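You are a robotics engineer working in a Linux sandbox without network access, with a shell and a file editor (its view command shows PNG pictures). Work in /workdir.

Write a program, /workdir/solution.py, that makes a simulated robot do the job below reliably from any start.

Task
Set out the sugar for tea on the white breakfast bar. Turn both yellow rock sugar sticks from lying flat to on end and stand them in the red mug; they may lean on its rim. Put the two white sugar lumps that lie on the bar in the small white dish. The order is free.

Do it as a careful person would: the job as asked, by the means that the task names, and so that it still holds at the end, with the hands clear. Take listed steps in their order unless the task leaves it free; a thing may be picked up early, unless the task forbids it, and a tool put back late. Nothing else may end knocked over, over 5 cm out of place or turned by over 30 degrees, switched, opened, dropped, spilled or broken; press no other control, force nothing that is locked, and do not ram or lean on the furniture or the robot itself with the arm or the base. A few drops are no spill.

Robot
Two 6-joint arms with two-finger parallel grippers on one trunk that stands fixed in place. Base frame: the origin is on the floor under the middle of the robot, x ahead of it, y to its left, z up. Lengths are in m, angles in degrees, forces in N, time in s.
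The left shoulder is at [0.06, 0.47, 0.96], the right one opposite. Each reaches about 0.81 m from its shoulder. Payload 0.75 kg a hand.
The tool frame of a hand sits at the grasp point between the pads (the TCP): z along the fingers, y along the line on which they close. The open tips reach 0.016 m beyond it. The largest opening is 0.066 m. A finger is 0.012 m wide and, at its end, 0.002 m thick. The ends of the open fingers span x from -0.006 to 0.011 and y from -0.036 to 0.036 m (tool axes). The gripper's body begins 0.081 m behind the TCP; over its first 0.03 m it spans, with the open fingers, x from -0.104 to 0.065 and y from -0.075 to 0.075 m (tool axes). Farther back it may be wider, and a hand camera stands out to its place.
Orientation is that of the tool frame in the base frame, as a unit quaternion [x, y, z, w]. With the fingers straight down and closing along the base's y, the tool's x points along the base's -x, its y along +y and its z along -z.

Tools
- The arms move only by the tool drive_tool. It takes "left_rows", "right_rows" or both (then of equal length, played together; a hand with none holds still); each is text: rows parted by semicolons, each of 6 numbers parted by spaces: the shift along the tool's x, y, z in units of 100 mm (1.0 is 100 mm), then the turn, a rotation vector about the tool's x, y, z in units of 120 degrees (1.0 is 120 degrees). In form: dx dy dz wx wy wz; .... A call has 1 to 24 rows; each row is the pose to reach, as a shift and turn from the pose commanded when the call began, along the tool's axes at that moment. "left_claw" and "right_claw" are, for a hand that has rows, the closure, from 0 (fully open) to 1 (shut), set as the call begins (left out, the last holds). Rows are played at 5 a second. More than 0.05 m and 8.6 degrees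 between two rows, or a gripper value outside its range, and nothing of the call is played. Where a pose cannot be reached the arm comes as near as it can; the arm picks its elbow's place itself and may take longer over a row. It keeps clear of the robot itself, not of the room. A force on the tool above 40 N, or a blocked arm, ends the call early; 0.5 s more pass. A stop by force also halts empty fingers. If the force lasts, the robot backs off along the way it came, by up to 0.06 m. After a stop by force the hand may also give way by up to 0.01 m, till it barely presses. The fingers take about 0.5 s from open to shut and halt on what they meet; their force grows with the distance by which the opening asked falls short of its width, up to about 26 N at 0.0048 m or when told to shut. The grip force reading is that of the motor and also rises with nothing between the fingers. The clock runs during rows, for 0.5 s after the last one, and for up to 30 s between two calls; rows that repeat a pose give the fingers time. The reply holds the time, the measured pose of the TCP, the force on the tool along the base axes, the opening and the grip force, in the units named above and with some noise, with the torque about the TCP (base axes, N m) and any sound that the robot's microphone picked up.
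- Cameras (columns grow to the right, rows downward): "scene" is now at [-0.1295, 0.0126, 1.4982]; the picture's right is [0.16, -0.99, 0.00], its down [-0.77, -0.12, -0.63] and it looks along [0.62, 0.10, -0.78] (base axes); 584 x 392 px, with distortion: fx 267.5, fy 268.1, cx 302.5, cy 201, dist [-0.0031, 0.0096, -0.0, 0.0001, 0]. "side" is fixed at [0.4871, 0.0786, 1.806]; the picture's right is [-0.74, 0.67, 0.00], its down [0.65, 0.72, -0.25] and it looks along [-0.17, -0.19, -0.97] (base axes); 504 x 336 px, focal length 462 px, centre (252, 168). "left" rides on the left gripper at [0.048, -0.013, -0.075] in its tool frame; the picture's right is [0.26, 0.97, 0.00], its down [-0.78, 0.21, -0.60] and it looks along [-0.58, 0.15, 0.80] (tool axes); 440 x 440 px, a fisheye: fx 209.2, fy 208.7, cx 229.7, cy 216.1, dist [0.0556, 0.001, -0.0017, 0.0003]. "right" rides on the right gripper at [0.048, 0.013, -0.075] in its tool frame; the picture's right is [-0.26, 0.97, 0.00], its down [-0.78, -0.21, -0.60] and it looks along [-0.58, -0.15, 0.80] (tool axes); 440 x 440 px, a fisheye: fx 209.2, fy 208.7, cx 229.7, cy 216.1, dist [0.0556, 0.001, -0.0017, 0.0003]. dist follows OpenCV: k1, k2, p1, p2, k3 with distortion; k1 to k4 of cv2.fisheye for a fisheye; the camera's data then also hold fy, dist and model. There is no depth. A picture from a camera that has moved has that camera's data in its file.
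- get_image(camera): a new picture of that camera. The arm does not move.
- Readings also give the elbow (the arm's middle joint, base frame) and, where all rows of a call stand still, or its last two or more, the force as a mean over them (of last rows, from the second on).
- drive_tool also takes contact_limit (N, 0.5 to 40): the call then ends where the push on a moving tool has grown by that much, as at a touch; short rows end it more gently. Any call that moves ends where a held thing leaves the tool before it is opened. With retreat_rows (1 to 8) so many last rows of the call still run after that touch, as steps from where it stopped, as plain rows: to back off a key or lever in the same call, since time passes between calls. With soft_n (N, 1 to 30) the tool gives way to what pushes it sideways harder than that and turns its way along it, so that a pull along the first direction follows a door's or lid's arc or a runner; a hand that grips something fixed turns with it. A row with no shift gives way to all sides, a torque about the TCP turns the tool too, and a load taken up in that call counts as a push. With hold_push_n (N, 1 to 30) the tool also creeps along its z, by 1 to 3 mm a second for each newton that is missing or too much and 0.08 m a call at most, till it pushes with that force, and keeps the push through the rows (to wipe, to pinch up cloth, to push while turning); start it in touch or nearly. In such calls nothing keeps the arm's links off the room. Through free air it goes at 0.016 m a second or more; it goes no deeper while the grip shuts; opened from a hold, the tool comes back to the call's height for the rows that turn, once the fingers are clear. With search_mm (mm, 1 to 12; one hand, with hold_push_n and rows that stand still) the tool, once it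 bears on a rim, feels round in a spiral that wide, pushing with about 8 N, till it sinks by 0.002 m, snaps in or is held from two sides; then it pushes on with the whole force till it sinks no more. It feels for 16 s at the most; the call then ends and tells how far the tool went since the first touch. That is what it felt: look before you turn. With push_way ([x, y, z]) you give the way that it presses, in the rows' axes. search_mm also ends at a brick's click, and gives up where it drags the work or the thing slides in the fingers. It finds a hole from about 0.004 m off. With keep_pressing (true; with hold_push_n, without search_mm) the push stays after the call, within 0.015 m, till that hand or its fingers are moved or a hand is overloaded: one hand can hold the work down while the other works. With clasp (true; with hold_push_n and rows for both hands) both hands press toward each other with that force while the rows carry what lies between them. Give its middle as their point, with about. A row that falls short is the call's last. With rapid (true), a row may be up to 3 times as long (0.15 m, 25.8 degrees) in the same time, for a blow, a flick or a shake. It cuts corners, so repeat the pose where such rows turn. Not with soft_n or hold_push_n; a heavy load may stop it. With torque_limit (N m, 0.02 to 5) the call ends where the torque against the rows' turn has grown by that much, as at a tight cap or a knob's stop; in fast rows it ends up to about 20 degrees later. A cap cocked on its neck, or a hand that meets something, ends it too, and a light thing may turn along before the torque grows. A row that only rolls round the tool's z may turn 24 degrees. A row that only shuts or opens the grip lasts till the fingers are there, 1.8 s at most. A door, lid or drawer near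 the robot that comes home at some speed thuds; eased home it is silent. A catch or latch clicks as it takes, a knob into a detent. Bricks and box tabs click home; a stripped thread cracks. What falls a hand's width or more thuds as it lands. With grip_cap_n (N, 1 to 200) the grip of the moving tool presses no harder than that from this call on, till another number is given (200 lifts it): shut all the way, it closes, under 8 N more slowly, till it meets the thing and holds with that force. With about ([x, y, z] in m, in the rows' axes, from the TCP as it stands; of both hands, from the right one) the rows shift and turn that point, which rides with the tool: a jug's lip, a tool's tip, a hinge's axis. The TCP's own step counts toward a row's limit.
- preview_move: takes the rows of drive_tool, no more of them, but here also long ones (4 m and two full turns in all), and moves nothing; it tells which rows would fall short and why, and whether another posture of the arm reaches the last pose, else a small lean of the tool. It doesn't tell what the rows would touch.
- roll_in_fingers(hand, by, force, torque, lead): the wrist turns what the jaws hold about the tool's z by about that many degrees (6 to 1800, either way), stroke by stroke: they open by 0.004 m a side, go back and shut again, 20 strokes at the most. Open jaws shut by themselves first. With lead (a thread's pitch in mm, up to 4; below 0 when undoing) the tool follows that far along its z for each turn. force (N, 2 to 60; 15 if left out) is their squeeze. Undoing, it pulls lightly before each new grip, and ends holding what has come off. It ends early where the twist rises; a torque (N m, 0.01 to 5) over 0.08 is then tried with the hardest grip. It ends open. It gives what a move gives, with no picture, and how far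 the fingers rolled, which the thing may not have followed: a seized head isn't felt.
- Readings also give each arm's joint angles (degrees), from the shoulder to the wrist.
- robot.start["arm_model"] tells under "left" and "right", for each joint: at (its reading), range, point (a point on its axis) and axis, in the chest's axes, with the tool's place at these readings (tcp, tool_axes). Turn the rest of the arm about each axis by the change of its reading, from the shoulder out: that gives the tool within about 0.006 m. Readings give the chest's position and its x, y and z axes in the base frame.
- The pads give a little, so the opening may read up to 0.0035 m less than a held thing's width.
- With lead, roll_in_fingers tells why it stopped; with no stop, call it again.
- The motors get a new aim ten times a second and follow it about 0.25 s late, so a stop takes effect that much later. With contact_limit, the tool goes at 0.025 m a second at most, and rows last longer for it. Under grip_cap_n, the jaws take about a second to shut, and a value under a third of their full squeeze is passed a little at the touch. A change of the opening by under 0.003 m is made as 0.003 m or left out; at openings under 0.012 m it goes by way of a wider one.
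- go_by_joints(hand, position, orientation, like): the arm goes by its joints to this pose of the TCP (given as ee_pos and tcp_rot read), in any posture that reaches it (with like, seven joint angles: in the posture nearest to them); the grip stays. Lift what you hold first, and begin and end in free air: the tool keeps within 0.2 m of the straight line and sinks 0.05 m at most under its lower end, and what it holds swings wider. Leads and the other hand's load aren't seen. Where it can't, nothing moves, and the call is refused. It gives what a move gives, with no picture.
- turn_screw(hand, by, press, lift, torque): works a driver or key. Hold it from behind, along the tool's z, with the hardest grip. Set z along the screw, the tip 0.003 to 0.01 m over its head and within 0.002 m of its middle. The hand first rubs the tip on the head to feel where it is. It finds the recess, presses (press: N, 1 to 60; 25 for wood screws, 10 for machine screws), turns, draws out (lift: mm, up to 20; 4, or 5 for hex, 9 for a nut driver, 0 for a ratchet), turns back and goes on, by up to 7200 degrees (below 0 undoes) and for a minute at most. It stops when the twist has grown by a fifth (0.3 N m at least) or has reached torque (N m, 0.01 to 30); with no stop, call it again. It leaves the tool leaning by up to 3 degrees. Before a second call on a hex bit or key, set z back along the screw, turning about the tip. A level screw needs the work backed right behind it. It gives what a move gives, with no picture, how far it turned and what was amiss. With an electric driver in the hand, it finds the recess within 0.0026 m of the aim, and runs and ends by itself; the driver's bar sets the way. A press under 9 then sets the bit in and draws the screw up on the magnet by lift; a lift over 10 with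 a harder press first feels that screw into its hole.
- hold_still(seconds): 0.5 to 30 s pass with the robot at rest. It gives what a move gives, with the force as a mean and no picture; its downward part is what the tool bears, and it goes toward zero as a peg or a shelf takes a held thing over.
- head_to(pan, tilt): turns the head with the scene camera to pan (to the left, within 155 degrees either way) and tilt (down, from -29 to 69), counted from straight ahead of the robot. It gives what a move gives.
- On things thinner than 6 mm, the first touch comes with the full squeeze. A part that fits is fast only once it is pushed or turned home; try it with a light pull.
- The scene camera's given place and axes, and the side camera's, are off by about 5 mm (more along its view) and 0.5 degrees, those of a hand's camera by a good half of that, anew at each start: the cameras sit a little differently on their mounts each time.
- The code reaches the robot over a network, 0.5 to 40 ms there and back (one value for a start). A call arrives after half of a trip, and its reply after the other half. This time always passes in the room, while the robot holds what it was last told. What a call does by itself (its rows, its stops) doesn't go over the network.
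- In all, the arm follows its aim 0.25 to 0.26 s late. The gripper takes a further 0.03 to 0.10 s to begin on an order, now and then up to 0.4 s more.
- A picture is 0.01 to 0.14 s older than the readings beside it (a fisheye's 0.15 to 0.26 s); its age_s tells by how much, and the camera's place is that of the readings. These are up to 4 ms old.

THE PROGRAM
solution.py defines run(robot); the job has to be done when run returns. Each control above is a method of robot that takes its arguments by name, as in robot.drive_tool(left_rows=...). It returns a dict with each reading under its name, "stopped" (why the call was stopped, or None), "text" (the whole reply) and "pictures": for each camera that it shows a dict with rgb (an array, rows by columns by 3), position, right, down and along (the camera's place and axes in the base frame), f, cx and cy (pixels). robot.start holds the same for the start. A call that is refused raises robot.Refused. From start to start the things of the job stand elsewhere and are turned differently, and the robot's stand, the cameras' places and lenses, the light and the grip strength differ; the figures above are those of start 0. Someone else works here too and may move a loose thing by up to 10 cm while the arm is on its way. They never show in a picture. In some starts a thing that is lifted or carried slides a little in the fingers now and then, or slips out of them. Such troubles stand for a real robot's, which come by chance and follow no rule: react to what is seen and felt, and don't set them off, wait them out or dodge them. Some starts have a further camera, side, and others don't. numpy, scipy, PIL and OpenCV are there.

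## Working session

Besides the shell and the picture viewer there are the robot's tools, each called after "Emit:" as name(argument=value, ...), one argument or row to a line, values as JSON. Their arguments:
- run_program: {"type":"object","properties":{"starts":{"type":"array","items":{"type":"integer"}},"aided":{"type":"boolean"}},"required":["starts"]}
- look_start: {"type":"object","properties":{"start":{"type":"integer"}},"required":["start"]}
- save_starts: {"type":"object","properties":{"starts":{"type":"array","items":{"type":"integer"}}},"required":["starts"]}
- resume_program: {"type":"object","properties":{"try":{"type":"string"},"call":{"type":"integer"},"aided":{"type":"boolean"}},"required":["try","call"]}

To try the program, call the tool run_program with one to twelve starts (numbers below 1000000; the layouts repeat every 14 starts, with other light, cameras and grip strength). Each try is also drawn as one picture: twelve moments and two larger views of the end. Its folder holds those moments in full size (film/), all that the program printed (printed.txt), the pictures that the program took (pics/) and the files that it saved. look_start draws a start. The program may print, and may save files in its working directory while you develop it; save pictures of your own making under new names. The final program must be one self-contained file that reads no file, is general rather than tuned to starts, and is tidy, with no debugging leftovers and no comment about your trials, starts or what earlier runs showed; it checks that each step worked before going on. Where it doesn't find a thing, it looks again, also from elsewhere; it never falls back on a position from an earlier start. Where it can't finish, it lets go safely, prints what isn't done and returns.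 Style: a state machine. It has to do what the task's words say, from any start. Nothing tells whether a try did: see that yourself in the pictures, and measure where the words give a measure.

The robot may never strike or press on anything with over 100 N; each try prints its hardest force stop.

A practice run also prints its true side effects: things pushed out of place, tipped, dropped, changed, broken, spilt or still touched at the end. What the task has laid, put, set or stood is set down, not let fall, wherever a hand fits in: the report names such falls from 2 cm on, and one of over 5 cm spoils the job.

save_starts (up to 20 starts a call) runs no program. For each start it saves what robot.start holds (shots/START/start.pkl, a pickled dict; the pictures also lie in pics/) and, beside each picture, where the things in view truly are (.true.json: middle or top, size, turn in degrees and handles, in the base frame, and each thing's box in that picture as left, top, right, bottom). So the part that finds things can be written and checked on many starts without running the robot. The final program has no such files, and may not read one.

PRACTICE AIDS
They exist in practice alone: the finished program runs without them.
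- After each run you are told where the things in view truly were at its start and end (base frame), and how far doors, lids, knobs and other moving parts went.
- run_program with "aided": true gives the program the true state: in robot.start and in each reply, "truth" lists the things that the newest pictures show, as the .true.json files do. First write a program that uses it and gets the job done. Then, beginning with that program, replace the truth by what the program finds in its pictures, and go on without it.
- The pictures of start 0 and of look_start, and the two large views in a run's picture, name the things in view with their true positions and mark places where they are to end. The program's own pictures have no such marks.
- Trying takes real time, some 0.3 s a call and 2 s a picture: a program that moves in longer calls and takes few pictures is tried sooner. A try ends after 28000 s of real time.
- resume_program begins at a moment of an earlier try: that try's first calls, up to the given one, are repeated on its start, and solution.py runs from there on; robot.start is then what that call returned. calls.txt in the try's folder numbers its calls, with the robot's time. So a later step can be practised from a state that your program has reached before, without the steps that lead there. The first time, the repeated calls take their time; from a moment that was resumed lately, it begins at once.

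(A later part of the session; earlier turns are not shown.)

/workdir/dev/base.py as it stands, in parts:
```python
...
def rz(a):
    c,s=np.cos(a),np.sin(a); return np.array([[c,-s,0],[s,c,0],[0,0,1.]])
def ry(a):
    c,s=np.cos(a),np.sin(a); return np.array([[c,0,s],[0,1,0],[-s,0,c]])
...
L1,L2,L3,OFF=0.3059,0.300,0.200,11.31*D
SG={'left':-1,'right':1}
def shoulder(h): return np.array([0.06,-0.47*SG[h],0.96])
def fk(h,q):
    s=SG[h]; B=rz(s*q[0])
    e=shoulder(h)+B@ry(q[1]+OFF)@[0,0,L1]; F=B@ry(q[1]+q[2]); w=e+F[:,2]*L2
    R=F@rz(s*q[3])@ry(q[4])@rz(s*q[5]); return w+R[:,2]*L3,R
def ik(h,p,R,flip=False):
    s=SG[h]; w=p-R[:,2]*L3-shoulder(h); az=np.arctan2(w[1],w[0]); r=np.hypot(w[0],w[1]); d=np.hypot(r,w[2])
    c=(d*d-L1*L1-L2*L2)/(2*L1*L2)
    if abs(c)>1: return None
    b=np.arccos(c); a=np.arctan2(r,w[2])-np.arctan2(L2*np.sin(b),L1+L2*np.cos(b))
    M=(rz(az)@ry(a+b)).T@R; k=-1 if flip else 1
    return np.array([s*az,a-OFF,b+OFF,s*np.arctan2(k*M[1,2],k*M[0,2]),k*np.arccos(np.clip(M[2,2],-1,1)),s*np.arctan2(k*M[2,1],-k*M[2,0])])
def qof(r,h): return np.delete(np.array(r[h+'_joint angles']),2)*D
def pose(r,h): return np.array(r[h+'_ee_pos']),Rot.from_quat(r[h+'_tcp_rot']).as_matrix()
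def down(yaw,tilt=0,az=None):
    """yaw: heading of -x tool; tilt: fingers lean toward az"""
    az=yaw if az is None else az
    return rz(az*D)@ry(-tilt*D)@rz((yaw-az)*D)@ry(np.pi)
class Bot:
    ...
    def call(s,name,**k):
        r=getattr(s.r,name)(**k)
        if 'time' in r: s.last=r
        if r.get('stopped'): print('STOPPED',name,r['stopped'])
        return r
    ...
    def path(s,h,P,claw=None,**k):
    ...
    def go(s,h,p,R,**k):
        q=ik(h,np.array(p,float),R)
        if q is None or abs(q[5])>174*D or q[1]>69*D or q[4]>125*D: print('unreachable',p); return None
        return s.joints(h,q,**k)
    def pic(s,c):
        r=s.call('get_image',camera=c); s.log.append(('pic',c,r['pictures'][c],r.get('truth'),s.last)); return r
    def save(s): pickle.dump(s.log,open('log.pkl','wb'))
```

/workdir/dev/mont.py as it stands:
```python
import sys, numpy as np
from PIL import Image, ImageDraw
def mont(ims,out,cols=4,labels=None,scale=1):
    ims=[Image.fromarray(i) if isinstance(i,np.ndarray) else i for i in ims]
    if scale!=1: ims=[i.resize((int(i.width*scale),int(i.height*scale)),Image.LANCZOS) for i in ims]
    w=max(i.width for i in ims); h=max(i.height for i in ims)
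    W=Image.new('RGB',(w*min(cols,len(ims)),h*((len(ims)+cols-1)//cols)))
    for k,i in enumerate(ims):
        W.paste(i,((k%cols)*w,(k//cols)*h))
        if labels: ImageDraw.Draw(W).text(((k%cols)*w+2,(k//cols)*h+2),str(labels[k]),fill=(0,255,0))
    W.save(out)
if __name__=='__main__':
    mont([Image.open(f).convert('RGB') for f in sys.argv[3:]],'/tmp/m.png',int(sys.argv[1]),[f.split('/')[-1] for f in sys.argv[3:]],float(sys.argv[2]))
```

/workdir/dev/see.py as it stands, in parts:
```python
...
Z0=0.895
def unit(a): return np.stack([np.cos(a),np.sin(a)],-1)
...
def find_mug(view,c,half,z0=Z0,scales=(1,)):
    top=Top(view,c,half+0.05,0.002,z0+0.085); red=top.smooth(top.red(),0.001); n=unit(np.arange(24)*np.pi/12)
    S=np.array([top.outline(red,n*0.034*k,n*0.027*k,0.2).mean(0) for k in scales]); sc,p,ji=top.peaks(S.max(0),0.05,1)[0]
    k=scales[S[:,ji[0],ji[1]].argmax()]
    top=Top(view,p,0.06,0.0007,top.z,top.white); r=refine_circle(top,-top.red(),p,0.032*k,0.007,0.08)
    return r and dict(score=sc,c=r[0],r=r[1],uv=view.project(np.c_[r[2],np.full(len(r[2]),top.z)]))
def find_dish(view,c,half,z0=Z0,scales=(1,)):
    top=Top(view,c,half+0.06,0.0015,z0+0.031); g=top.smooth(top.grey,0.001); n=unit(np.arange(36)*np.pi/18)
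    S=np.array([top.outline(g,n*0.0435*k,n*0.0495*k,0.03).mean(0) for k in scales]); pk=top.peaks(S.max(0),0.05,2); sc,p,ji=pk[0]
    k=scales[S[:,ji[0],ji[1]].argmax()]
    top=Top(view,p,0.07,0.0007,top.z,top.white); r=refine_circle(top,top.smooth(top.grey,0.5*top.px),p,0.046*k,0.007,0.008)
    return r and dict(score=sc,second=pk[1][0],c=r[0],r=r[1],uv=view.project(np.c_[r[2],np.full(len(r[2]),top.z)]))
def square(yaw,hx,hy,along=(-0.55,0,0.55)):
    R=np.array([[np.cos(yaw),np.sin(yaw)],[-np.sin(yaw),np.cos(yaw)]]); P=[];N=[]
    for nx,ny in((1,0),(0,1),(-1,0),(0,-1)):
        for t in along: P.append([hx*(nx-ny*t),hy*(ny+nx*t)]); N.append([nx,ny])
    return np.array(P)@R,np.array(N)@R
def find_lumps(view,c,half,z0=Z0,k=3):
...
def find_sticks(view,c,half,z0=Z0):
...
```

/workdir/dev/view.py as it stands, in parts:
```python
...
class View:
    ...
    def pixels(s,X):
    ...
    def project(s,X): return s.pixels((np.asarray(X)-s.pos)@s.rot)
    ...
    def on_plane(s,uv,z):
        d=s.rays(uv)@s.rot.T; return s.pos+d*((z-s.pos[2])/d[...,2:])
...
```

```bash
cd /workdir; cat > dev/truepose.py <<'E'
import sys,pickle,json,os,time,copy; sys.path.insert(0,'dev')
from see import *
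from base import *
def observe(v,T,half):
    obs=[]; sc=(0.9,0.95,1,1.05,1.1) if half>0.02 else (1,)
    for t in T:
        c=np.array(t['centre'][:2])
        if t.get('tilt',0)>3 or t['foot_top_z'][0]>0.897: continue
        if t['name']=='mug':
            c=c-unit(np.radians(t['yaw']))*0.0195; r=find_mug(v,c,half,scales=sc)
            if r and r['score']>0.45 and len(r['uv'])>24: obs.append(('ring',r['uv'],np.r_[c,Z0+0.085],0.0327))
        elif 'dish' in t['name']:
            r=find_dish(v,c,half,scales=sc)
            if r and r['score']>0.6 and len(r['uv'])>24: obs.append(('ring',r['uv'],np.r_[c,Z0+0.031],0.046))
        elif 'lump' in t['name']:
            r=find_lumps(v,c,half,k=1)[0]
            if r['score']>0.7: obs.append(('pt',r['uv'],np.r_[c,Z0+0.015],0.5))
        else:
            c=c+unit(np.radians(t['yaw']+90))*0.039; R=[r for r in find_sticks(v,c,half) if r['whole']>0.99 and r['size'][1]>0.055 and np.linalg.norm(r['c']-c)<half+0.01]
            if R: r=min(R,key=lambda r:np.linalg.norm(r['c']-c)); obs.append(('pt',r['uv'],np.r_[c,Z0+0.008],2))
    return obs
def resid(v,obs):
    o=[]
    for k,uv,c,r in obs:
        if k=='pt': o.append((v.project(c)-uv)/r)
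        else:
            P=v.on_plane(uv,c[2]); d=P-c; Q=c+d/np.linalg.norm(d,axis=1,keepdims=True)*r
            o.append((np.linalg.norm(d,axis=1)-r)/np.linalg.norm(c-v.pos)*209/1.5)
    return np.concatenate(o) if o else np.zeros(0)
def fit(p,T,x=None):
    v0=View(p); x=np.zeros(6) if x is None else x
    def mk(x):
        v=copy.copy(v0); v.pos=v0.pos+x[:3]; v.rot=Rot.from_rotvec(x[3:]).as_matrix()@v0.rot; return v
    for half in (0.035,0.012):
        obs=observe(mk(x),T,half)
        s=least_squares(lambda x:np.r_[resid(mk(x),obs),x[:3]/0.02,x[3:]/0.1],x,loss='soft_l1',x_scale=[.001]*3+[.01]*3); x=s.x
    return mk(x),obs,np.sqrt(np.diag(np.linalg.inv(s.jac.T@s.jac))),np.sqrt(np.mean(s.fun**2))
if __name__=='__main__':
  for run in sys.argv[1:]:
    log=pickle.load(open(f'runs/{run}/log.pkl','rb')); T=[t for t in log[0][1]['truth'] if 'centre' in t]; out=[]
    for e in log:
        if e[0]!='pic' or e[1] not in SG: continue
        h=e[1]; v,obs,sd,rms=fit(e[2],T); v0=View(e[2]); p,R=pose(e[4],h); dR=v.rot@v0.rot.T
        out.append(dict(h=h,q=qof(e[4],h),p=p,R=R,pt=v.pos+dR@(p-v0.pos),Rt=dR@R,obs=obs,sd=sd,rms=rms,pic=e[2]))
    pickle.dump(out,open(f'runs/{run}/true.pkl','wb'))
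E
export OMP_NUM_THREADS=1; (python3 dev/truepose.py 004_start0 & python3 dev/truepose.py 004_start13 004_start10; wait)
cat > /tmp/g.py <<'E'
import sys; sys.path.insert(0,'dev')
from base import *
np.set_printoptions(precision=1,suppress=True,linewidth=200,formatter={'float':lambda x:'%6.1f'%x})
for run in sys.argv[1:]:
  print(run)
  for o in pickle.load(open(f'runs/{run}/true.pkl','rb'))[:15]:
    if o['sd'][3:].max()>0.012: continue
    print(o['q']/D,'dp',(o['pt']-o['p'])*1000,'rot(tool)',Rot.from_matrix(o['R'].T@o['Rt']).as_rotvec()/D,'dq',(ik(o['h'],o['pt'],o['Rt'])-ik(o['h'],o['p'],o['R']))/D,'%.1f'%o['rms'])
E
python3 /tmp/g.py 004_start0 004_start13 004_start10
```

```text
004_start0
[  39.6  -11.1   99.7  -10.9   65.4  -59.7] dp [   0.5    1.7   -3.6] rot(tool) [  -1.9   -0.0   -0.0] dq [  -0.4    1.2   -1.1    1.2    1.5   -0.9] 0.3
[  49.9   11.9   76.4   -0.3   89.7   -9.4] dp [   3.9    1.1    0.6] rot(tool) [  -1.5    1.4   -0.3] dq [  -0.9    1.9   -2.8    1.3    2.5   -1.2] 0.3
[  43.1    2.6   82.3  -11.3   83.6  -34.8] dp [   2.0    1.7   -2.6] rot(tool) [  -1.8    0.6   -0.3] dq [  -0.6    1.5   -1.8    1.2    1.7   -1.0] 0.3
[  50.6   22.5   56.3   -0.7  100.0  -14.1] dp [   4.5   -0.0    0.8] rot(tool) [  -1.9    1.2   -0.5] dq [  -1.1    2.3   -3.9    1.6    3.1   -1.3] 0.3
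[  33.7   32.5   47.5   13.3   72.3  149.3] dp [  -1.9   -7.3   -4.5] rot(tool) [   0.7   -0.5   -0.1] dq [  -0.7   -1.1    2.6    0.8   -0.5   -1.3] 0.3
[  43.1    8.5   78.5   -9.4   70.0 -136.6] dp [  -4.3   -3.3   -5.2] rot(tool) [  -0.7   -1.0   -0.1] dq [  -0.0   -0.3    1.1    0.2    0.4   -0.1] 0.2
004_start13
[  42.9    2.6   82.1  -11.5   83.5  -34.9] dp [  -1.1    4.6    3.1] rot(tool) [  -0.8   -2.2   -4.8] dq [  -0.4   -0.4   -0.2    2.1   -0.8   -5.6] 0.4
[  33.8   33.0   46.8   12.9   72.5  149.8] dp [  -6.8    2.2    3.6] rot(tool) [   0.4    2.1   -4.8] dq [   0.1   -2.8    4.7    1.7   -3.5   -5.7] 0.3
[  43.2    8.0   79.3   -9.6   69.5 -136.5] dp [  -3.8    4.9    2.7] rot(tool) [   2.6   -0.5   -4.4] dq [  -0.3   -0.7    0.5    2.6   -1.1   -5.6] 0.3
004_start10
[  39.5  -11.2   99.8  -11.1   65.4  -59.8] dp [   4.7   -5.7    0.9] rot(tool) [  -0.4   -0.1   -1.3] dq [  -1.6    0.2   -0.5    1.1    0.3   -3.2] 0.5
[  48.7    3.8   78.4   -1.9   99.6   -1.3] dp [   2.3   -0.7   11.0] rot(tool) [   0.5    1.5   -0.4] dq [  -0.0    1.6   -4.1   -0.6    4.0   -0.6] 0.3
[  43.3    2.8   82.3  -11.6   83.6  -34.5] dp [   1.3   -4.8    4.7] rot(tool) [  -0.1    0.5   -0.9] dq [  -0.5   -0.0   -0.9   -0.1    1.3   -1.6] 0.4
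[  33.8   18.8   64.0    2.5   78.2 -147.8] dp [   0.5   -2.0    4.0] rot(tool) [  -0.7   -0.1   -1.0] dq [   0.0    0.3   -1.4   -0.6    1.5   -0.8] 0.2
[  55.1    6.9   86.0   -8.8   75.6   11.6] dp [   4.3   -8.0    6.4] rot(tool) [  -0.3    0.5   -1.3] dq [  -1.4   -0.5   -0.6    0.7    1.4   -3.0] 0.7
[  33.9   32.6   47.5   12.9   72.0  149.4] dp [  -1.7   -2.1    3.6] rot(tool) [  -0.2   -0.7   -0.8] dq [   0.1   -0.0   -0.9   -0.6    1.4   -0.4] 0.2
[  43.4    8.5   78.8   -9.9   69.7 -136.0] dp [   0.3   -2.9    3.8] rot(tool) [  -0.6    0.1   -0.9] dq [  -0.1   -0.1   -0.7   -0.4    1.1   -1.0] 0.2
[  47.9    7.5   86.9  -24.0   63.2 -142.9] dp [  -0.5   -1.4    4.1] rot(tool) [  -0.6    0.1   -0.9] dq [   0.2   -0.1   -0.5   -0.6    1.0   -0.7] 0.2
```

```bash
cd /workdir; cat > /tmp/h.py <<'E'
import sys; sys.path.insert(0,'dev')
from truepose import *
np.set_printoptions(precision=1,suppress=True,linewidth=200,formatter={'float':lambda x:'%5.1f'%x})
def grav(h,q):
    s=SG[h]; B=rz(s*q[0]); S=shoulder(h); e=S+B@ry(q[1]+OFF)@[0,0,L1]; F=B@ry(q[1]+q[2]); w=e+F[:,2]*L2; G=F@rz(s*q[3]); R=G@ry(q[4])@rz(s*q[5])
    ms=[((S+e)/2,0.8),((e+w)/2,0.7),(w+R[:,2]*0.07,0.8)]
    ax=[(S,B[:,1],0),(e,B[:,1],1),(w,s*F[:,2],2),(w,G[:,1],2)]
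    return np.r_[0,[sum(np.cross(c-o,[0,0,-9.8*m])@a for c,m in ms[k:]) for o,a,k in ax],0]
def model(o,x,use):
    h=o['h']; q=ik(h,o['p'],o['R']); p0,R0=fk(h,q); dq=x[:6]+(x[12:18]*grav(h,q) if 'g' in use else 0)+(x[18:24]*o['dir'] if 'b' in use else 0)
    p,R=fk(h,q+dq); v=View(o['pic']); cp=R0.T@(v.pos-p0); cR=R0.T@v.rot
    if 'c' in use: cp=cp+x[6:9]; cR=Rot.from_rotvec(x[9:12]).as_matrix()@cR
    v.pos=p+R@cp; v.rot=R@cR; return v
for run in sys.argv[1:]:
    O=pickle.load(open(f'runs/{run}/true.pkl','rb'))
    for a,b in zip([O[0]]+O,O): b['dir']=np.tanh((b['q']-a['q'])/D)
    O=[o for o in O[1:] if o['obs']]
    for use in ('','c','cg','cgb'):
        sig=np.r_[[3*D]*6,[0.003]*3,[0.3*D]*3,[0.02]*6,[0.01]*6]
        s=least_squares(lambda x:np.concatenate([resid(model(o,x,use),o['obs']) for o in O]+[x/sig]),np.zeros(24),loss='soft_l1',x_scale=sig); x=s.x
        print(run,use,'rms %.2f'%np.sqrt(np.mean(s.fun**2)),'dq',x[:6]/D,'cam',x[6:9]*1000,x[9:12]/D,'g',x[12:18]/D,'b',x[18:]/D)
        E=[]
        for o in O:
            if o['sd'][3:].max()<0.012:
                v=model(o,x,use); v0=View(o['pic']); dR=v.rot@v0.rot.T; E.append(np.r_[(v.pos+dR@(o['p']-v0.pos)-o['pt'])*1000,Rot.from_matrix(dR@o['R']@o['Rt'].T).as_rotvec()/D])
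        print('     pose rms',np.sqrt(np.mean(np.square(E),0)),len(E))
E
python3 /tmp/h.py 004_start0 004_start13 004_start10
```

```text
004_start0  rms 1.84 dq [ -0.7  -0.1   0.3   0.7   0.7  -1.4] cam [  0.0   0.0   0.0] [  0.0   0.0   0.0] g [  0.0   0.0   0.0   0.0   0.0   0.0] b [  0.0   0.0   0.0   0.0   0.0   0.0]
     pose rms [  3.3   3.7   2.2   0.2   0.7   0.3] 9
004_start0 c rms 0.51 dq [ -0.4   0.1  -0.3   0.5   1.1  -0.7] cam [ -5.6   0.2   1.2] [ -0.1   0.1  -0.0] g [  0.0   0.0   0.0   0.0   0.0   0.0] b [  0.0   0.0   0.0   0.0   0.0   0.0]
     pose rms [  1.6   0.7   0.9   0.2   0.6   0.1] 9
004_start0 cg rms 0.41 dq [ -0.5   1.0  -1.5   0.6   1.4  -0.7] cam [ -5.2  -0.0  -0.1] [ -0.2   0.0   0.0] g [ -0.0  -0.1   0.3  -0.3  -0.5   0.0] b [  0.0   0.0   0.0   0.0   0.0   0.0]
     pose rms [  1.1   0.9   0.8   0.2   0.4   0.1] 9
004_start0 cgb rms 0.40 dq [ -0.5   1.0  -1.3   0.6   1.4  -0.7] cam [ -5.0  -0.1  -0.3] [ -0.2   0.0   0.0] g [  0.0  -0.1   0.2  -0.3  -0.4   0.0] b [ -0.0   0.0   0.0   0.0   0.0  -0.0]
     pose rms [  1.1   1.0   0.8   0.2   0.4   0.1] 9
004_start13  rms 1.75 dq [ -0.1  -0.1  -0.4   1.9  -0.2  -4.9] cam [  0.0   0.0   0.0] [  0.0   0.0   0.0] g [  0.0   0.0   0.0   0.0   0.0   0.0] b [  0.0   0.0   0.0   0.0   0.0   0.0]
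     pose rms [  2.6   3.1   1.8   0.3   0.5   0.4] 7
004_start13 c rms 0.84 dq [ -0.3   0.1  -0.0   2.2  -0.9  -5.4] cam [ -1.2  -3.4  -4.7] [ -0.1  -0.0  -0.0] g [  0.0   0.0   0.0   0.0   0.0   0.0] b [  0.0   0.0   0.0   0.0   0.0   0.0]
     pose rms [  1.6   1.7   1.3   0.3   0.5   0.1] 7
004_start13 cg rms 0.72 dq [ -0.3  -1.4   2.5   2.1  -1.5  -5.5] cam [ -1.3  -2.7  -1.7] [  0.0   0.0  -0.0] g [  0.0   0.1  -0.5   0.3   1.6   0.0] b [  0.0   0.0   0.0   0.0   0.0   0.0]
     pose rms [  1.2   1.0   1.8   0.3   0.3   0.2] 7
004_start13 cgb rms 0.69 dq [ -0.3  -1.5   2.4   2.1  -1.6  -5.5] cam [ -1.3  -2.6  -1.4] [  0.1   0.0  -0.0] g [ -0.0   0.1  -0.4   0.3   1.4   0.0] b [  0.0  -0.1  -0.1   0.0  -0.0   0.0]
     pose rms [  1.2   0.8   1.9   0.3   0.3   0.2] 7
004_start10  rms 0.95 dq [  0.2  -0.3  -0.3  -0.9   0.9  -0.3] cam [  0.0   0.0   0.0] [  0.0   0.0   0.0] g [  0.0   0.0   0.0   0.0   0.0   0.0] b [  0.0   0.0   0.0   0.0   0.0   0.0]
     pose rms [  2.2   2.1   2.7   0.3   0.6   0.4] 9
004_start10 c rms 0.54 dq [  0.1   0.1  -0.2  -0.7   0.6  -0.7] cam [  1.1  -1.9  -4.6] [ -0.1   0.0   0.0] g [  0.0   0.0   0.0   0.0   0.0   0.0] b [  0.0   0.0   0.0   0.0   0.0   0.0]
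     pose rms [  1.6   1.9   2.1   0.4   0.3   0.2] 9
004_start10 cg rms 0.50 dq [  0.1   0.7  -2.9  -0.7   1.0  -0.6] cam [  1.4  -1.7  -5.6] [ -0.1  -0.0   0.0] g [  0.0  -0.0   0.7  -0.1  -0.9   0.0] b [  0.0   0.0   0.0   0.0   0.0   0.0]
     pose rms [  1.5   2.1   1.7   0.4   0.3   0.3] 9
004_start10 cgb rms 0.49 dq [  0.1   0.7  -2.7  -0.7   0.9  -0.6] cam [  1.5  -1.6  -5.8] [ -0.2  -0.0   0.0] g [  0.0  -0.0   0.6  -0.0  -0.7  -0.0] b [ -0.0   0.0   0.0   0.0   0.0   0.0]
     pose rms [  1.5   2.1   1.7   0.4   0.3   0.3] 9
```

```bash
cd /workdir; cat > /tmp/d.py <<'E'
import sys,pickle; sys.path.insert(0,'dev')
from mont import *; from view import *; from base import *
ims=[]
for run,k in (('004_start0',4),('004_start13',4),('004_start10',4)):
    log=pickle.load(open(f'runs/{run}/log.pkl','rb')); e=[e for e in log if e[0]=='pic' and e[1]=='right'][k]
    v=View(e[2]); p,R=pose(e[4],'right'); print(R.T@(v.pos-p), e[4]['right_grip_width'], (R.T@v.rot).ravel())
    im=Image.fromarray((255*(v.rgb/255.)**0.6).astype(np.uint8)).crop((120,125,350,235)).resize((230*7,110*7),Image.BICUBIC); d=ImageDraw.Draw(im)
    for x in(-.006,.006,.011):
        for y in (-.036,-.033,.033,.036):
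            u=(v.project(p+R@[x,y,.016])+0.5-[120,125])*7; d.ellipse([*(u-3),*(u+3)],fill={-.006:'red',.006:'yellow',.011:'cyan'}[x])
    ims.append(im)
mont(ims[:2],'/tmp/m.png',1)
E
python3 /tmp/d.py
```

```text
[ 0.0486  0.0131 -0.0755] 0.066 [-0.2557 -0.7743 -0.5788  0.9668 -0.2045 -0.1535  0.0005 -0.5988  0.8009]
[ 0.0483  0.0121 -0.0757] 0.0659 [-0.2556 -0.775  -0.5779  0.9668 -0.2043 -0.1537  0.001  -0.598   0.8015]
[ 0.048   0.0124 -0.0752] 0.066 [-0.2563 -0.7768 -0.5752  0.9666 -0.2052 -0.1535  0.0012 -0.5953  0.8035]
```

View /tmp/m.png

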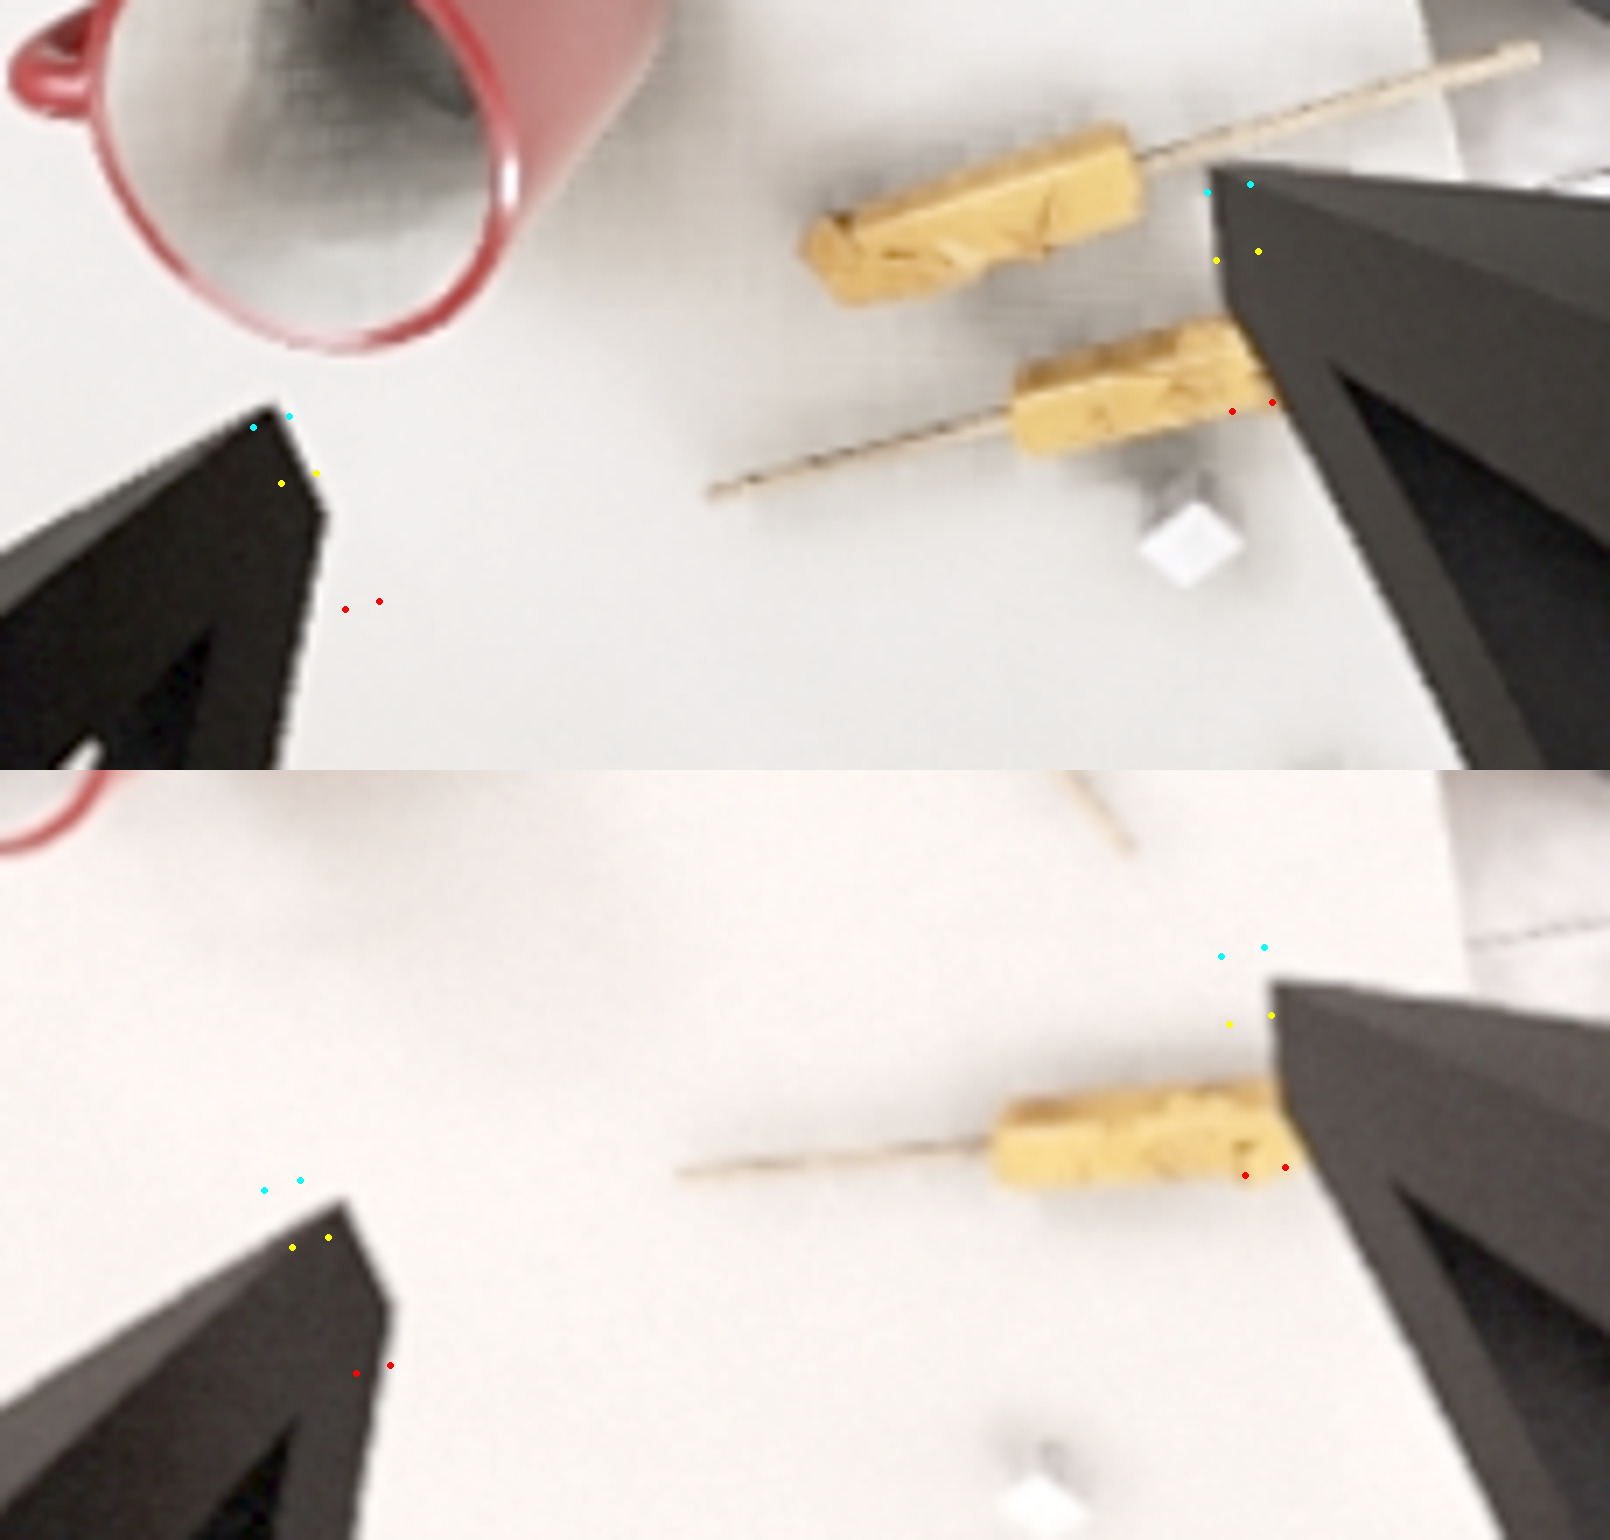

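```bash
cd /workdir; cat > /tmp/tips.py <<'E'
import sys,pickle,os; sys.path.insert(0,'dev')
from see import *; from base import *
np.set_printoptions(precision=2,suppress=True,linewidth=200)
# finger outline: top edge, tip edge, lower edge
def edges(g,sgn,w=0.033):
    A=np.array([g[0],sgn*(w+g[1]),g[2]]); B=np.array([g[3],sgn*w,g[2]])
    A2=A+np.array([g[4],sgn*g[5],-0.02]); B2=B+np.array([g[6],0,-0.02])
    return [(A2,A),(A,B),(B,B2)]
def samples(v,g,shift):
    P=[];N=[];I=[]
    for sgn in(-1,1):
        E=edges(g,sgn); mid=v.pixels((np.mean([e for ee in E for e in ee],0)-v.cp-shift)@v.cR)
        for a,b in E:
            t=np.linspace(0.15,0.85,7)[:,None]; X=a+(b-a)*t; uv=v.pixels((X-v.cp-shift)@v.cR); d=uv[-1]-uv[0]; n=np.array([d[1],-d[0]])/np.hypot(*d)
            if n@(uv[3]-mid)<0: n=-n
            P.append(uv); N.append(np.tile(n,(7,1)))
    return np.concatenate(P),np.concatenate(N)
def at(img,q):
    q=q.astype(np.float32); return cv2.remap(img,q[...,0].reshape(-1,q.shape[-2]),q[...,1].reshape(-1,q.shape[-2]),cv2.INTER_LINEAR).reshape(q.shape[:-1])
def measure(v,g,shift=None):
    img=v.rgb.astype(np.float32).mean(2)
    if shift is None:
        best=(-1,)
        G=np.stack(np.meshgrid(*[np.arange(-10,10.1,1.25)*1e-3]*3),-1).reshape(-1,3)
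        P0,N=samples(v,g,np.zeros(3)); J=np.stack([(samples(v,g,e*0.004)[0]-samples(v,g,-e*0.004)[0])/0.008 for e in np.eye(3)],-1)
        P=P0+np.einsum('ijk,gk->gij',J,G); L=np.log(img+20)
        S=np.tanh(at(L,P+2.5*N)-at(L,P-2.5*N)).mean(1); shift=G[S.argmax()]
    for it in range(2):
        P,N=samples(v,g,shift); t=np.arange(-4,4.01,0.25); pr=at(img,P[:,None]+N[:,None]*t[None,:,None]); d=pr[:,6:]-pr[:,:-6]; good=d.max(1)>50
        w=np.maximum(d-0.5*d.max(1,keepdims=True),0)+1e-9; Q=P+N*((w*t[3:-3]).sum(1)/w.sum(1))[:,None]
        f=lambda s:((Q-samples(v,g,s)[0])*N).sum(1)[good]
        r=least_squares(lambda s:np.r_[f(s)/0.3,s/0.005],shift,loss='cauchy',x_scale=0.001); shift=r.x
    return shift,Q,N,good,np.sqrt(np.mean(f(shift)**2)) if good.any() else 9
V=[]
for d in sorted(os.listdir('shots'),key=int):
    s=pickle.load(open(f'shots/{d}/start.pkl','rb'))
    for h in SG:
        v=View(s['pictures'][h]); p,R=pose(s,h); v.cp=R.T@(v.pos-p); v.cR=R.T@v.rot; v.h=h; v.d=d; V.append(v)
for h in SG:
    cp=np.mean([v.cp for v in V if v.h==h],0); cR=Rot.from_matrix([v.cR for v in V if v.h==h]).mean(); print(h,cp*1000,np.std([v.cp for v in V if v.h==h],0)*1000,cR.as_matrix().ravel().round(4).tolist(), np.std([(cR.inv()*Rot.from_matrix(v.cR)).as_rotvec()/D for v in V if v.h==h],0))
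g=np.array([0.006,0.001,0.016,-0.005,0.004,0.009,-0.004])
for it in range(3):
    M=[(v,)+measure(v,g) for v in V]; M=[m for m in M if m[4].sum()>=40]
    def f(x):
        g=x[:7]; o=[]
        for k,(v,s,Q,N,good,_) in enumerate(M): o+= [((Q-samples(v,g,x[7+3*k:10+3*k])[0])*N).sum(1)[good]/0.4,x[7+3*k:10+3*k]/0.003]
        return np.concatenate(o)
    sp=[]
    for k,m in enumerate(M):
        b=np.zeros((m[4].sum()+3,7+3*len(M))); b[:,:7]=1; b[:,7+3*k:10+3*k]=1; sp.append(b)
    r=least_squares(f,np.r_[g,np.concatenate([m[1] for m in M])],jac_sparsity=np.concatenate(sp),x_scale=0.001,max_nfev=12); g=r.x[:7]; S=r.x[7:].reshape(-1,3)
    print(len(M),g*1000,'rms',np.sqrt(np.mean(r.fun**2))*0.4,'shift',S.mean(0)*1000,S.std(0)*1000,np.abs(S).max(0)*1000)
for v in V:
    if v.h=='right' and v.d in('0','13','10'): m=measure(v,g); print(v.d,m[0]*1000,m[3].sum(),m[4])
E
python3 /tmp/tips.py
```

```text
left [ 48.26 -12.77 -75.58] [0.35 0.24 0.32] [0.2562, -0.7758, -0.5766, 0.9666, 0.2055, 0.153, -0.0002, -0.5965, 0.8026] [0.07 0.06 0.06]
right [ 48.18  12.75 -75.38] [0.38 0.33 0.17] [-0.256, -0.7756, -0.5769, 0.9667, -0.2054, -0.1527, -0.0001, -0.5968, 0.8024] [0.07 0.06 0.06]
91 [ 9.72 -0.29 14.14 -0.76  3.28 11.27 -3.83] rms 0.3743955677512161 shift [-0.01  0.42 -0.01] [2.5  1.94 2.93] [7.32 5.24 7.41]
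92 [ 9.68 -0.37 14.35 -1.    3.23 11.4  -3.49] rms 0.3691980181536628 shift [ 0.    0.39 -0.  ] [2.55 1.95 2.85] [7.26 5.27 7.17]
91 [ 9.71 -0.38 14.33 -0.97  3.23 11.42 -3.48] rms 0.36879010739494134 shift [-0.01  0.4   0.01] [2.53 1.96 2.85] [7.29 5.27 7.18]
0 [-4.08  0.4  -0.38] 42 0.5394382147266985
10 [ 2.56 -1.4  -6.41] 41 0.2747093828895292
13 [ 0.82 -3.26 -0.69] 42 0.32916952696562934
```

```bash
cd /workdir; cat > /tmp/i.py <<'E'
import sys; sys.path.insert(0,'dev')
from base import *
np.set_printoptions(precision=1,suppress=True,linewidth=200,formatter={'float':lambda x:'%6.2f'%x})
exec(open('/tmp/h.py').read().split('def model')[0].split("formatter={'float':lambda x:'%5.1f'%x})")[1])
for run in sys.argv[1:]:
    log=pickle.load(open(f'runs/{run}/log.pkl','rb')); X=[];Y=[];G=[]
    for e in log:
        if e[0]!='move' or e[2]!='right' or len(e[4])<8: continue
        r,h,old,P=e[1:]; q=ik(h,*P[-1]); qp=ik(h,*old); 
        if np.linalg.norm(P[-1][0]-P[-3][0])>0: continue
        qm=ik(h,*pose(r,h)); X.append(q-qp); Y.append(qm-q); G.append(grav(h,q))
        if run==sys.argv[1] and len(X)<12: print('moved',np.round((q-qp)/D),'err',(qm-q)/D,'dp',(pose(r,h)[0]-P[-1][0])*1000)
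    X,Y,G=map(np.array,(X,Y,G))
    for j in range(6):
        m=np.abs(X[:,j])>1.5*D; A=np.c_[np.sign(X[m,j]),G[m,j],np.ones(m.sum())]; c=np.linalg.lstsq(A,Y[m,j]/D,rcond=None)[0]; print(run,j,c,'res %.2f'%np.std(Y[m,j]/D-A@c),'grav range',G[:,j].min().round(1),G[:,j].max().round(1))
E
python3 /tmp/i.py 004_start0 004_start13 004_start10
```

```text
moved [ 63.00  16.00   2.00 -11.00 -43.00 -37.00] err [ -0.20  -0.75  -0.15   0.40   0.14   0.12] dp [ -1.31  -1.33   5.64]
moved [  9.00  15.00 -22.00  10.00  35.00  58.00] err [ -0.16  -0.71   0.30  -0.09   0.09  -0.03] dp [ -0.87  -3.04   3.12]
moved [ -9.00  18.00 -19.00  14.00  -5.00 -113.00] err [ -0.10  -0.64   0.66   0.31  -0.02  -0.06] dp [ -2.50  -1.51   1.66]
moved [ 10.00 -15.00  19.00  -2.00   4.00 159.00] err [ -0.29   1.27  -0.14   0.10  -0.23  -0.43] dp [  3.98   1.35  -8.32]
moved [  7.00  19.00 -27.00  -1.00  18.00 -25.00] err [ -0.17  -0.71   0.63  -0.01  -0.20   0.11] dp [ -0.32  -2.65   2.53]
moved [-11.00  30.00 -46.00  -4.00   4.00 -139.00] err [  0.20  -0.18  -0.18  -0.19   0.40   0.34] dp [ -1.82   0.14   2.55]
moved [  1.00 -37.00  52.00  16.00   6.00 137.00] err [ -0.32   0.97  -0.28   0.08  -0.10  -0.43] dp [  3.45   1.00  -4.58]
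moved [-12.00  35.00 -45.00  10.00 -13.00 140.00] err [ -0.19  -0.37   0.01   0.39   0.83  -0.35] dp [ -2.33  -2.18   2.73]
moved [ 16.00 -13.00  12.00  -5.00  14.00 -105.00] err [ -0.19   1.83  -0.58  -0.11  -0.03   0.22] dp [  5.03   2.76 -12.70]
moved [  2.00   4.00  -7.00   8.00   5.00  53.00] err [ -0.10  -0.28  -0.26  -0.35   0.46  -0.44] dp [  1.03  -2.26   3.50]
moved [-16.00   1.00   5.00   8.00 -23.00  51.00] err [  0.08  -0.28  -0.86  -0.08   0.84   0.20] dp [ -1.23   0.23   7.30]
004_start0 0 [ -0.09   0.00  -0.10] res 0.09 grav range 0.0 0.0
004_start0 1 [ -1.09   0.21  -0.72] res 0.18 grav range 3.7 8.1
004_start0 2 [ -0.34   0.05  -0.32] res 0.32 grav range 3.3 3.6
004_start0 3 [ -0.02   0.45   0.09] res 0.25 grav range -0.2 0.1
004_start0 4 [ -0.09   1.25   0.05] res 0.28 grav range -0.0 0.3
004_start0 5 [ -0.18   0.00  -0.07] res 0.17 grav range 0.0 0.0
004_start13 0 [ -0.09   0.00  -0.12] res 0.08 grav range 0.0 0.0
004_start13 1 [ -0.96   0.23  -0.82] res 0.21 grav range 3.7 8.1
004_start13 2 [ -0.17   0.05  -0.32] res 0.38 grav range 3.3 3.6
004_start13 3 [ -0.13   0.42   0.01] res 0.24 grav range -0.2 0.1
004_start13 4 [ -0.07   1.75  -0.01] res 0.25 grav range -0.0 0.3
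004_start13 5 [ -0.15   0.00  -0.01] res 0.09 grav range 0.0 0.0
004_start10 0 [ -0.08   0.00  -0.02] res 0.10 grav range 0.0 0.0
004_start10 1 [ -1.10   0.24  -0.79] res 0.18 grav range 3.7 8.1
004_start10 2 [ -0.19   0.03  -0.31] res 0.36 grav range 3.3 3.6
004_start10 3 [ -0.13   0.94  -0.02] res 0.20 grav range -0.2 0.1
004_start10 4 [  0.06   2.61  -0.17] res 0.42 grav range -0.0 0.3
004_start10 5 [ -0.17   0.00  -0.03] res 0.14 grav range 0.0 0.0
```

```bash
cd /workdir; cat > dev/exp2.py <<'E'
def run(robot):
    b=Bot(robot); h='right'
    np.set_printoptions(formatter={'float':lambda x:'%6.2f'%x})
    def show(tag):
        p,R=pose(b.last,h); print(tag,'q',(ik(h,p,R)-q0)/D,'err',(ik(h,p,R)-ik(h,*b.cmd[h]))/D,'dp',(p-p0)*1000)
    try:
        b.go('left',[0.25,0.55,1.15],down(0))
        b.go(h,[0.42,-0.15,1.12],down(40)); p0=np.array([0.42,-0.15,1.05]); q0=ik(h,p0,down(40))
        b.go(h,p0,down(40),hold=0); show('arrive')
        b.call('hold_still',seconds=0.5); show('hold')
        b.call('hold_still',seconds=1); show('hold')
        q=q0.copy()
        for st in [0.25]*4+[-0.5]*5+[-0.25]*3+[1,1,0.5,0.25,-3,0.5,2.5]:
            q=q+st*D*np.array([0.5,1,0.6,0.6,0.6,0.6]); b.path(h,[fk(h,q)]*2); show('%5.2f'%st)
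        b.call('hold_still',seconds=1); show('hold')
    finally: b.save()
E
cat dev/base.py dev/exp2.py > solution.py
```

```text
(no output)
```

Emit:
run_program(
  starts=[0],
)

```text
start 0: the program ran to its end; ended at 28 s after 25 calls; force stops 0; side effects: none; picture: runs/007_start0/film.png
truly, at the start (base frame, m): rock sugar stick middle [0.384, -0.16, 0.903], turned -90.0 degrees; mug top [0.488, -0.239, 0.901], turned -29.0 degrees; rock sugar stick middle [0.436, -0.116, 0.903], turned 89.0 degrees; sugar lump middle [0.405, -0.078, 0.902], turned 27.0 degrees; ground walnut dish middle [0.491, 0.091, 0.911], turned 144.0 degrees; sugar lump middle [0.395, 0.023, 0.902], turned 10.0 degrees; mug middle [0.504, -0.248, 0.938], turned -29.0 degrees
truly, at the end (base frame, m): rock sugar stick middle [0.384, -0.16, 0.903], turned -90.0 degrees; mug top [0.488, -0.239, 0.901], turned -29.0 degrees; rock sugar stick middle [0.436, -0.116, 0.903], turned 89.0 degrees; sugar lump middle [0.405, -0.078, 0.902], turned 27.0 degrees; ground walnut dish middle [0.491, 0.091, 0.911], turned 144.0 degrees; sugar lump middle [0.395, 0.023, 0.902], turned 10.0 degrees; mug middle [0.504, -0.248, 0.938], turned -29.0 degrees
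.76  -0.40   0.21   0.40   0.10] err [ -0.07   1.51  -0.55   0.06   0.25  -0.05] dp [  0.90   2.40 -12.80]
 0.25 q [  0.03   1.76  -0.42   0.25   0.54   0.09] err [ -0.22   1.26  -0.72  -0.05   0.24  -0.21] dp [  0.60   2.10 -12.60]
 0.25 q [  0.09   1.73  -0.30   0.45   0.61   0.17] err [ -0.29   0.98  -0.75   0.00   0.16  -0.28] dp [ -0.60   2.50 -13.00]
 0.25 q [  0.25   1.69   0.32   0.78   0.52   0.34] err [ -0.25   0.69  -0.28   0.18  -0.08  -0.26] dp [ -3.40   3.40 -15.80]
-0.50 q [  0.29   1.66   0.29   0.33   0.39   0.46] err [  0.04   1.16  -0.01   0.03   0.09   0.16] dp [ -2.20   2.80 -15.40]
-0.50 q [  0.16   1.83  -0.37   0.24   0.66   0.21] err [  0.16   1.83  -0.37   0.24   0.66   0.21] dp [ -0.40   2.50 -13.50]
-0.50 q [ -0.12   1.67  -0.56   0.08   0.33  -0.10] err [  0.13   2.17  -0.26   0.38   0.63   0.20] dp [  2.60   1.30 -11.20]
-0.50 q [ -0.40   0.77  -0.79  -0.32  -0.47  -0.44] err [  0.10   1.77  -0.19   0.28   0.13   0.16] dp [  6.70  -0.10  -2.40]
-0.50 q [ -0.52   0.54  -1.11  -0.78  -0.49  -0.63] err [  0.23   2.04  -0.21   0.12   0.41   0.27] dp [  8.80  -1.70   1.20]
-0.25 q [ -0.79   0.00  -0.82  -0.81  -0.97  -0.90] err [  0.08   1.75   0.23   0.24   0.08   0.15] dp [ 10.40  -3.50   4.30]
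-0.25 q [ -0.96  -0.11  -1.53  -0.90  -0.72  -1.09] err [  0.04   1.89  -0.33   0.30   0.48   0.11] dp [ 12.10  -4.30   9.00]
-0.25 q [ -0.96  -0.12  -1.66  -1.05  -0.65  -1.16] err [  0.16   2.13  -0.31   0.30   0.70   0.19] dp [ 12.50  -4.70   9.80]
 1.00 q [ -0.79  -0.31  -1.28  -0.91  -0.77  -0.93] err [ -0.17   0.94  -0.53  -0.16  -0.02  -0.18] dp [ 10.60  -3.80   9.40]
 1.00 q [ -0.28  -0.26  -0.53  -0.12  -0.15  -0.18] err [ -0.16  -0.01  -0.38   0.03  -0.00  -0.03] dp [  3.00  -1.10   4.90]
 0.50 q [ -0.10  -0.17  -0.37   0.13   0.24   0.15] err [ -0.23  -0.42  -0.52  -0.02   0.09  -0.00] dp [  0.20  -0.40   3.30]
 0.25 q [  0.02   0.07  -0.26   0.24   0.47   0.29] err [ -0.23  -0.43  -0.56  -0.06   0.17  -0.01] dp [ -1.30   0.20   0.80]
-3.00 q [ -1.22  -0.56  -1.07  -1.20  -1.23  -1.44] err [  0.03   1.94   0.43   0.30   0.27   0.06] dp [ 14.10  -6.90  10.50]
 0.50 q [ -1.21  -0.52  -1.38  -1.13  -1.11  -1.42] err [ -0.21   1.48  -0.18   0.07   0.09  -0.22] dp [ 14.20  -6.40  11.80]
 2.50 q [  0.22   0.08   0.24   0.15  -0.26   0.26] err [ -0.03  -0.42  -0.06  -0.15  -0.56  -0.04] dp [ -1.30   2.00  -1.90]
hold q [  0.19   0.17   0.19   0.34  -0.12   0.25] err [ -0.06  -0.33  -0.11   0.04  -0.42  -0.05] dp [ -1.70   2.20  -2.40]
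```

```bash
cd /workdir; cat runs/005_start0/printed.txt | cut -c1-160 | head -14
```

```text
cat: runs/005_start0/printed.txt: No such file or directory
```

```bash
cd /workdir; head -4 runs/007_start0/printed.txt; cat > dev/exp3.py <<'E'
def run(robot):
    b=Bot(robot); h='right'
    try:
        b.go('left',[0.3,0.35,1.15],down(0))
        b.go('left',[0.40,0.17,1.1],down(-90,50),hold=2)
        b.call('head_to',pan=-15,tilt=40)
        for yaw,claw in ((0,0),(90,0),(-90,1),(0,1)):
            b.go(h,[0.4,-0.15,1.07],down(yaw),claw=claw,hold=4); b.pic('left'); b.pic('side'); b.pic('scene'); b.pic('right')
    finally: b.save()
E
cat dev/base.py dev/exp3.py > solution.py
```

```text
arrive q [  0.03   2.27  -1.50   0.25   1.10   0.08] err [  0.03   2.27  -1.50   0.25   1.10   0.08] dp [  1.90   3.20 -11.40]
hold q [  0.02   1.90  -0.60   0.25   0.57   0.07] err [  0.02   1.90  -0.60   0.25   0.57   0.07] dp [  1.10   2.40 -12.90]
hold q [  0.01   1.85  -0.53   0.25   0.56   0.06] err [  0.01   1.85  -0.53   0.25   0.56   0.06] dp [  1.00   2.20 -12.80]
 0.25 q [  0.06   1.76  -0.40   0.21   0.40   0.10] err [ -0.07   1.51  -0.55   0.06   0.25  -0.05] dp [  0.90   2.40 -12.80]
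```

Emit:
run_program(
  starts=[10],
  aided=true,
)

```text
start 10: the program ran to its end; ended at 24 s after 24 calls; force stops 0; side effects: none; picture: runs/008_start10/film.png
truly, at the start (base frame, m): rock sugar stick middle [0.439, -0.16, 0.903], turned -90.0 degrees; mug top [0.517, -0.256, 0.901], turned 145.0 degrees; rock sugar stick middle [0.455, -0.107, 0.903], turned 69.0 degrees; sugar lump middle [0.511, -0.048, 0.902], turned 71.0 degrees; ground walnut dish middle [0.615, -0.063, 0.911], turned 89.0 degrees; sugar lump middle [0.477, 0.134, 0.902], turned 8.0 degrees; mug middle [0.502, -0.245, 0.938], turned 145.0 degrees
truly, at the end (base frame, m): rock sugar stick middle [0.439, -0.16, 0.903], turned -90.0 degrees; mug top [0.517, -0.256, 0.901], turned 145.0 degrees; rock sugar stick middle [0.455, -0.107, 0.903], turned 69.0 degrees; sugar lump middle [0.511, -0.048, 0.902], turned 71.0 degrees; ground walnut dish middle [0.615, -0.063, 0.911], turned 89.0 degrees; sugar lump middle [0.477, 0.134, 0.902], turned 8.0 degrees; mug middle [0.502, -0.245, 0.938], turned 145.0 degrees
```

```bash
cd /workdir; cat > /tmp/j.py <<'E'
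import sys,glob; sys.path.insert(0,'dev')
from base import *; from view import *; from mont import *
log=pickle.load(open(sorted(glob.glob('runs/*_start10'))[-1]+'/log.pkl','rb')); ims=[]
for k,e in enumerate([e for e in log if e[0]=='pic' and e[1]=='left'][:3]):
    v=View(e[2]); p,R=pose(e[4],'right'); ax=0 if k in(0,3) else 1
    a,z=np.meshgrid(np.arange(-.14,.14,.0005),np.arange(-.26,.04,.0005)); X=np.zeros(a.shape+(3,)); X[...,ax]=a; X[...,2]=z
    uv=v.project(p+X@R.T).astype(np.float32); im=cv2.remap(v.rgb,uv[...,0],uv[...,1],cv2.INTER_CUBIC); im=(255*(im/255.)**0.5).astype(np.uint8)
    im[::40,::4]=(0,255,0); im[::4,::40]=(0,255,0); im[520,:]=(255,0,0); im[:,280]=(255,0,0); ims.append(im); print(R.T@(v.pos-p))
mont(ims,'/tmp/m.png',3)
E
python3 /tmp/j.py
```

```text
[ 0.0119  0.4109 -0.0435]
[-0.4095  0.0137 -0.0424]
[ 0.4106 -0.0114 -0.0442]
```

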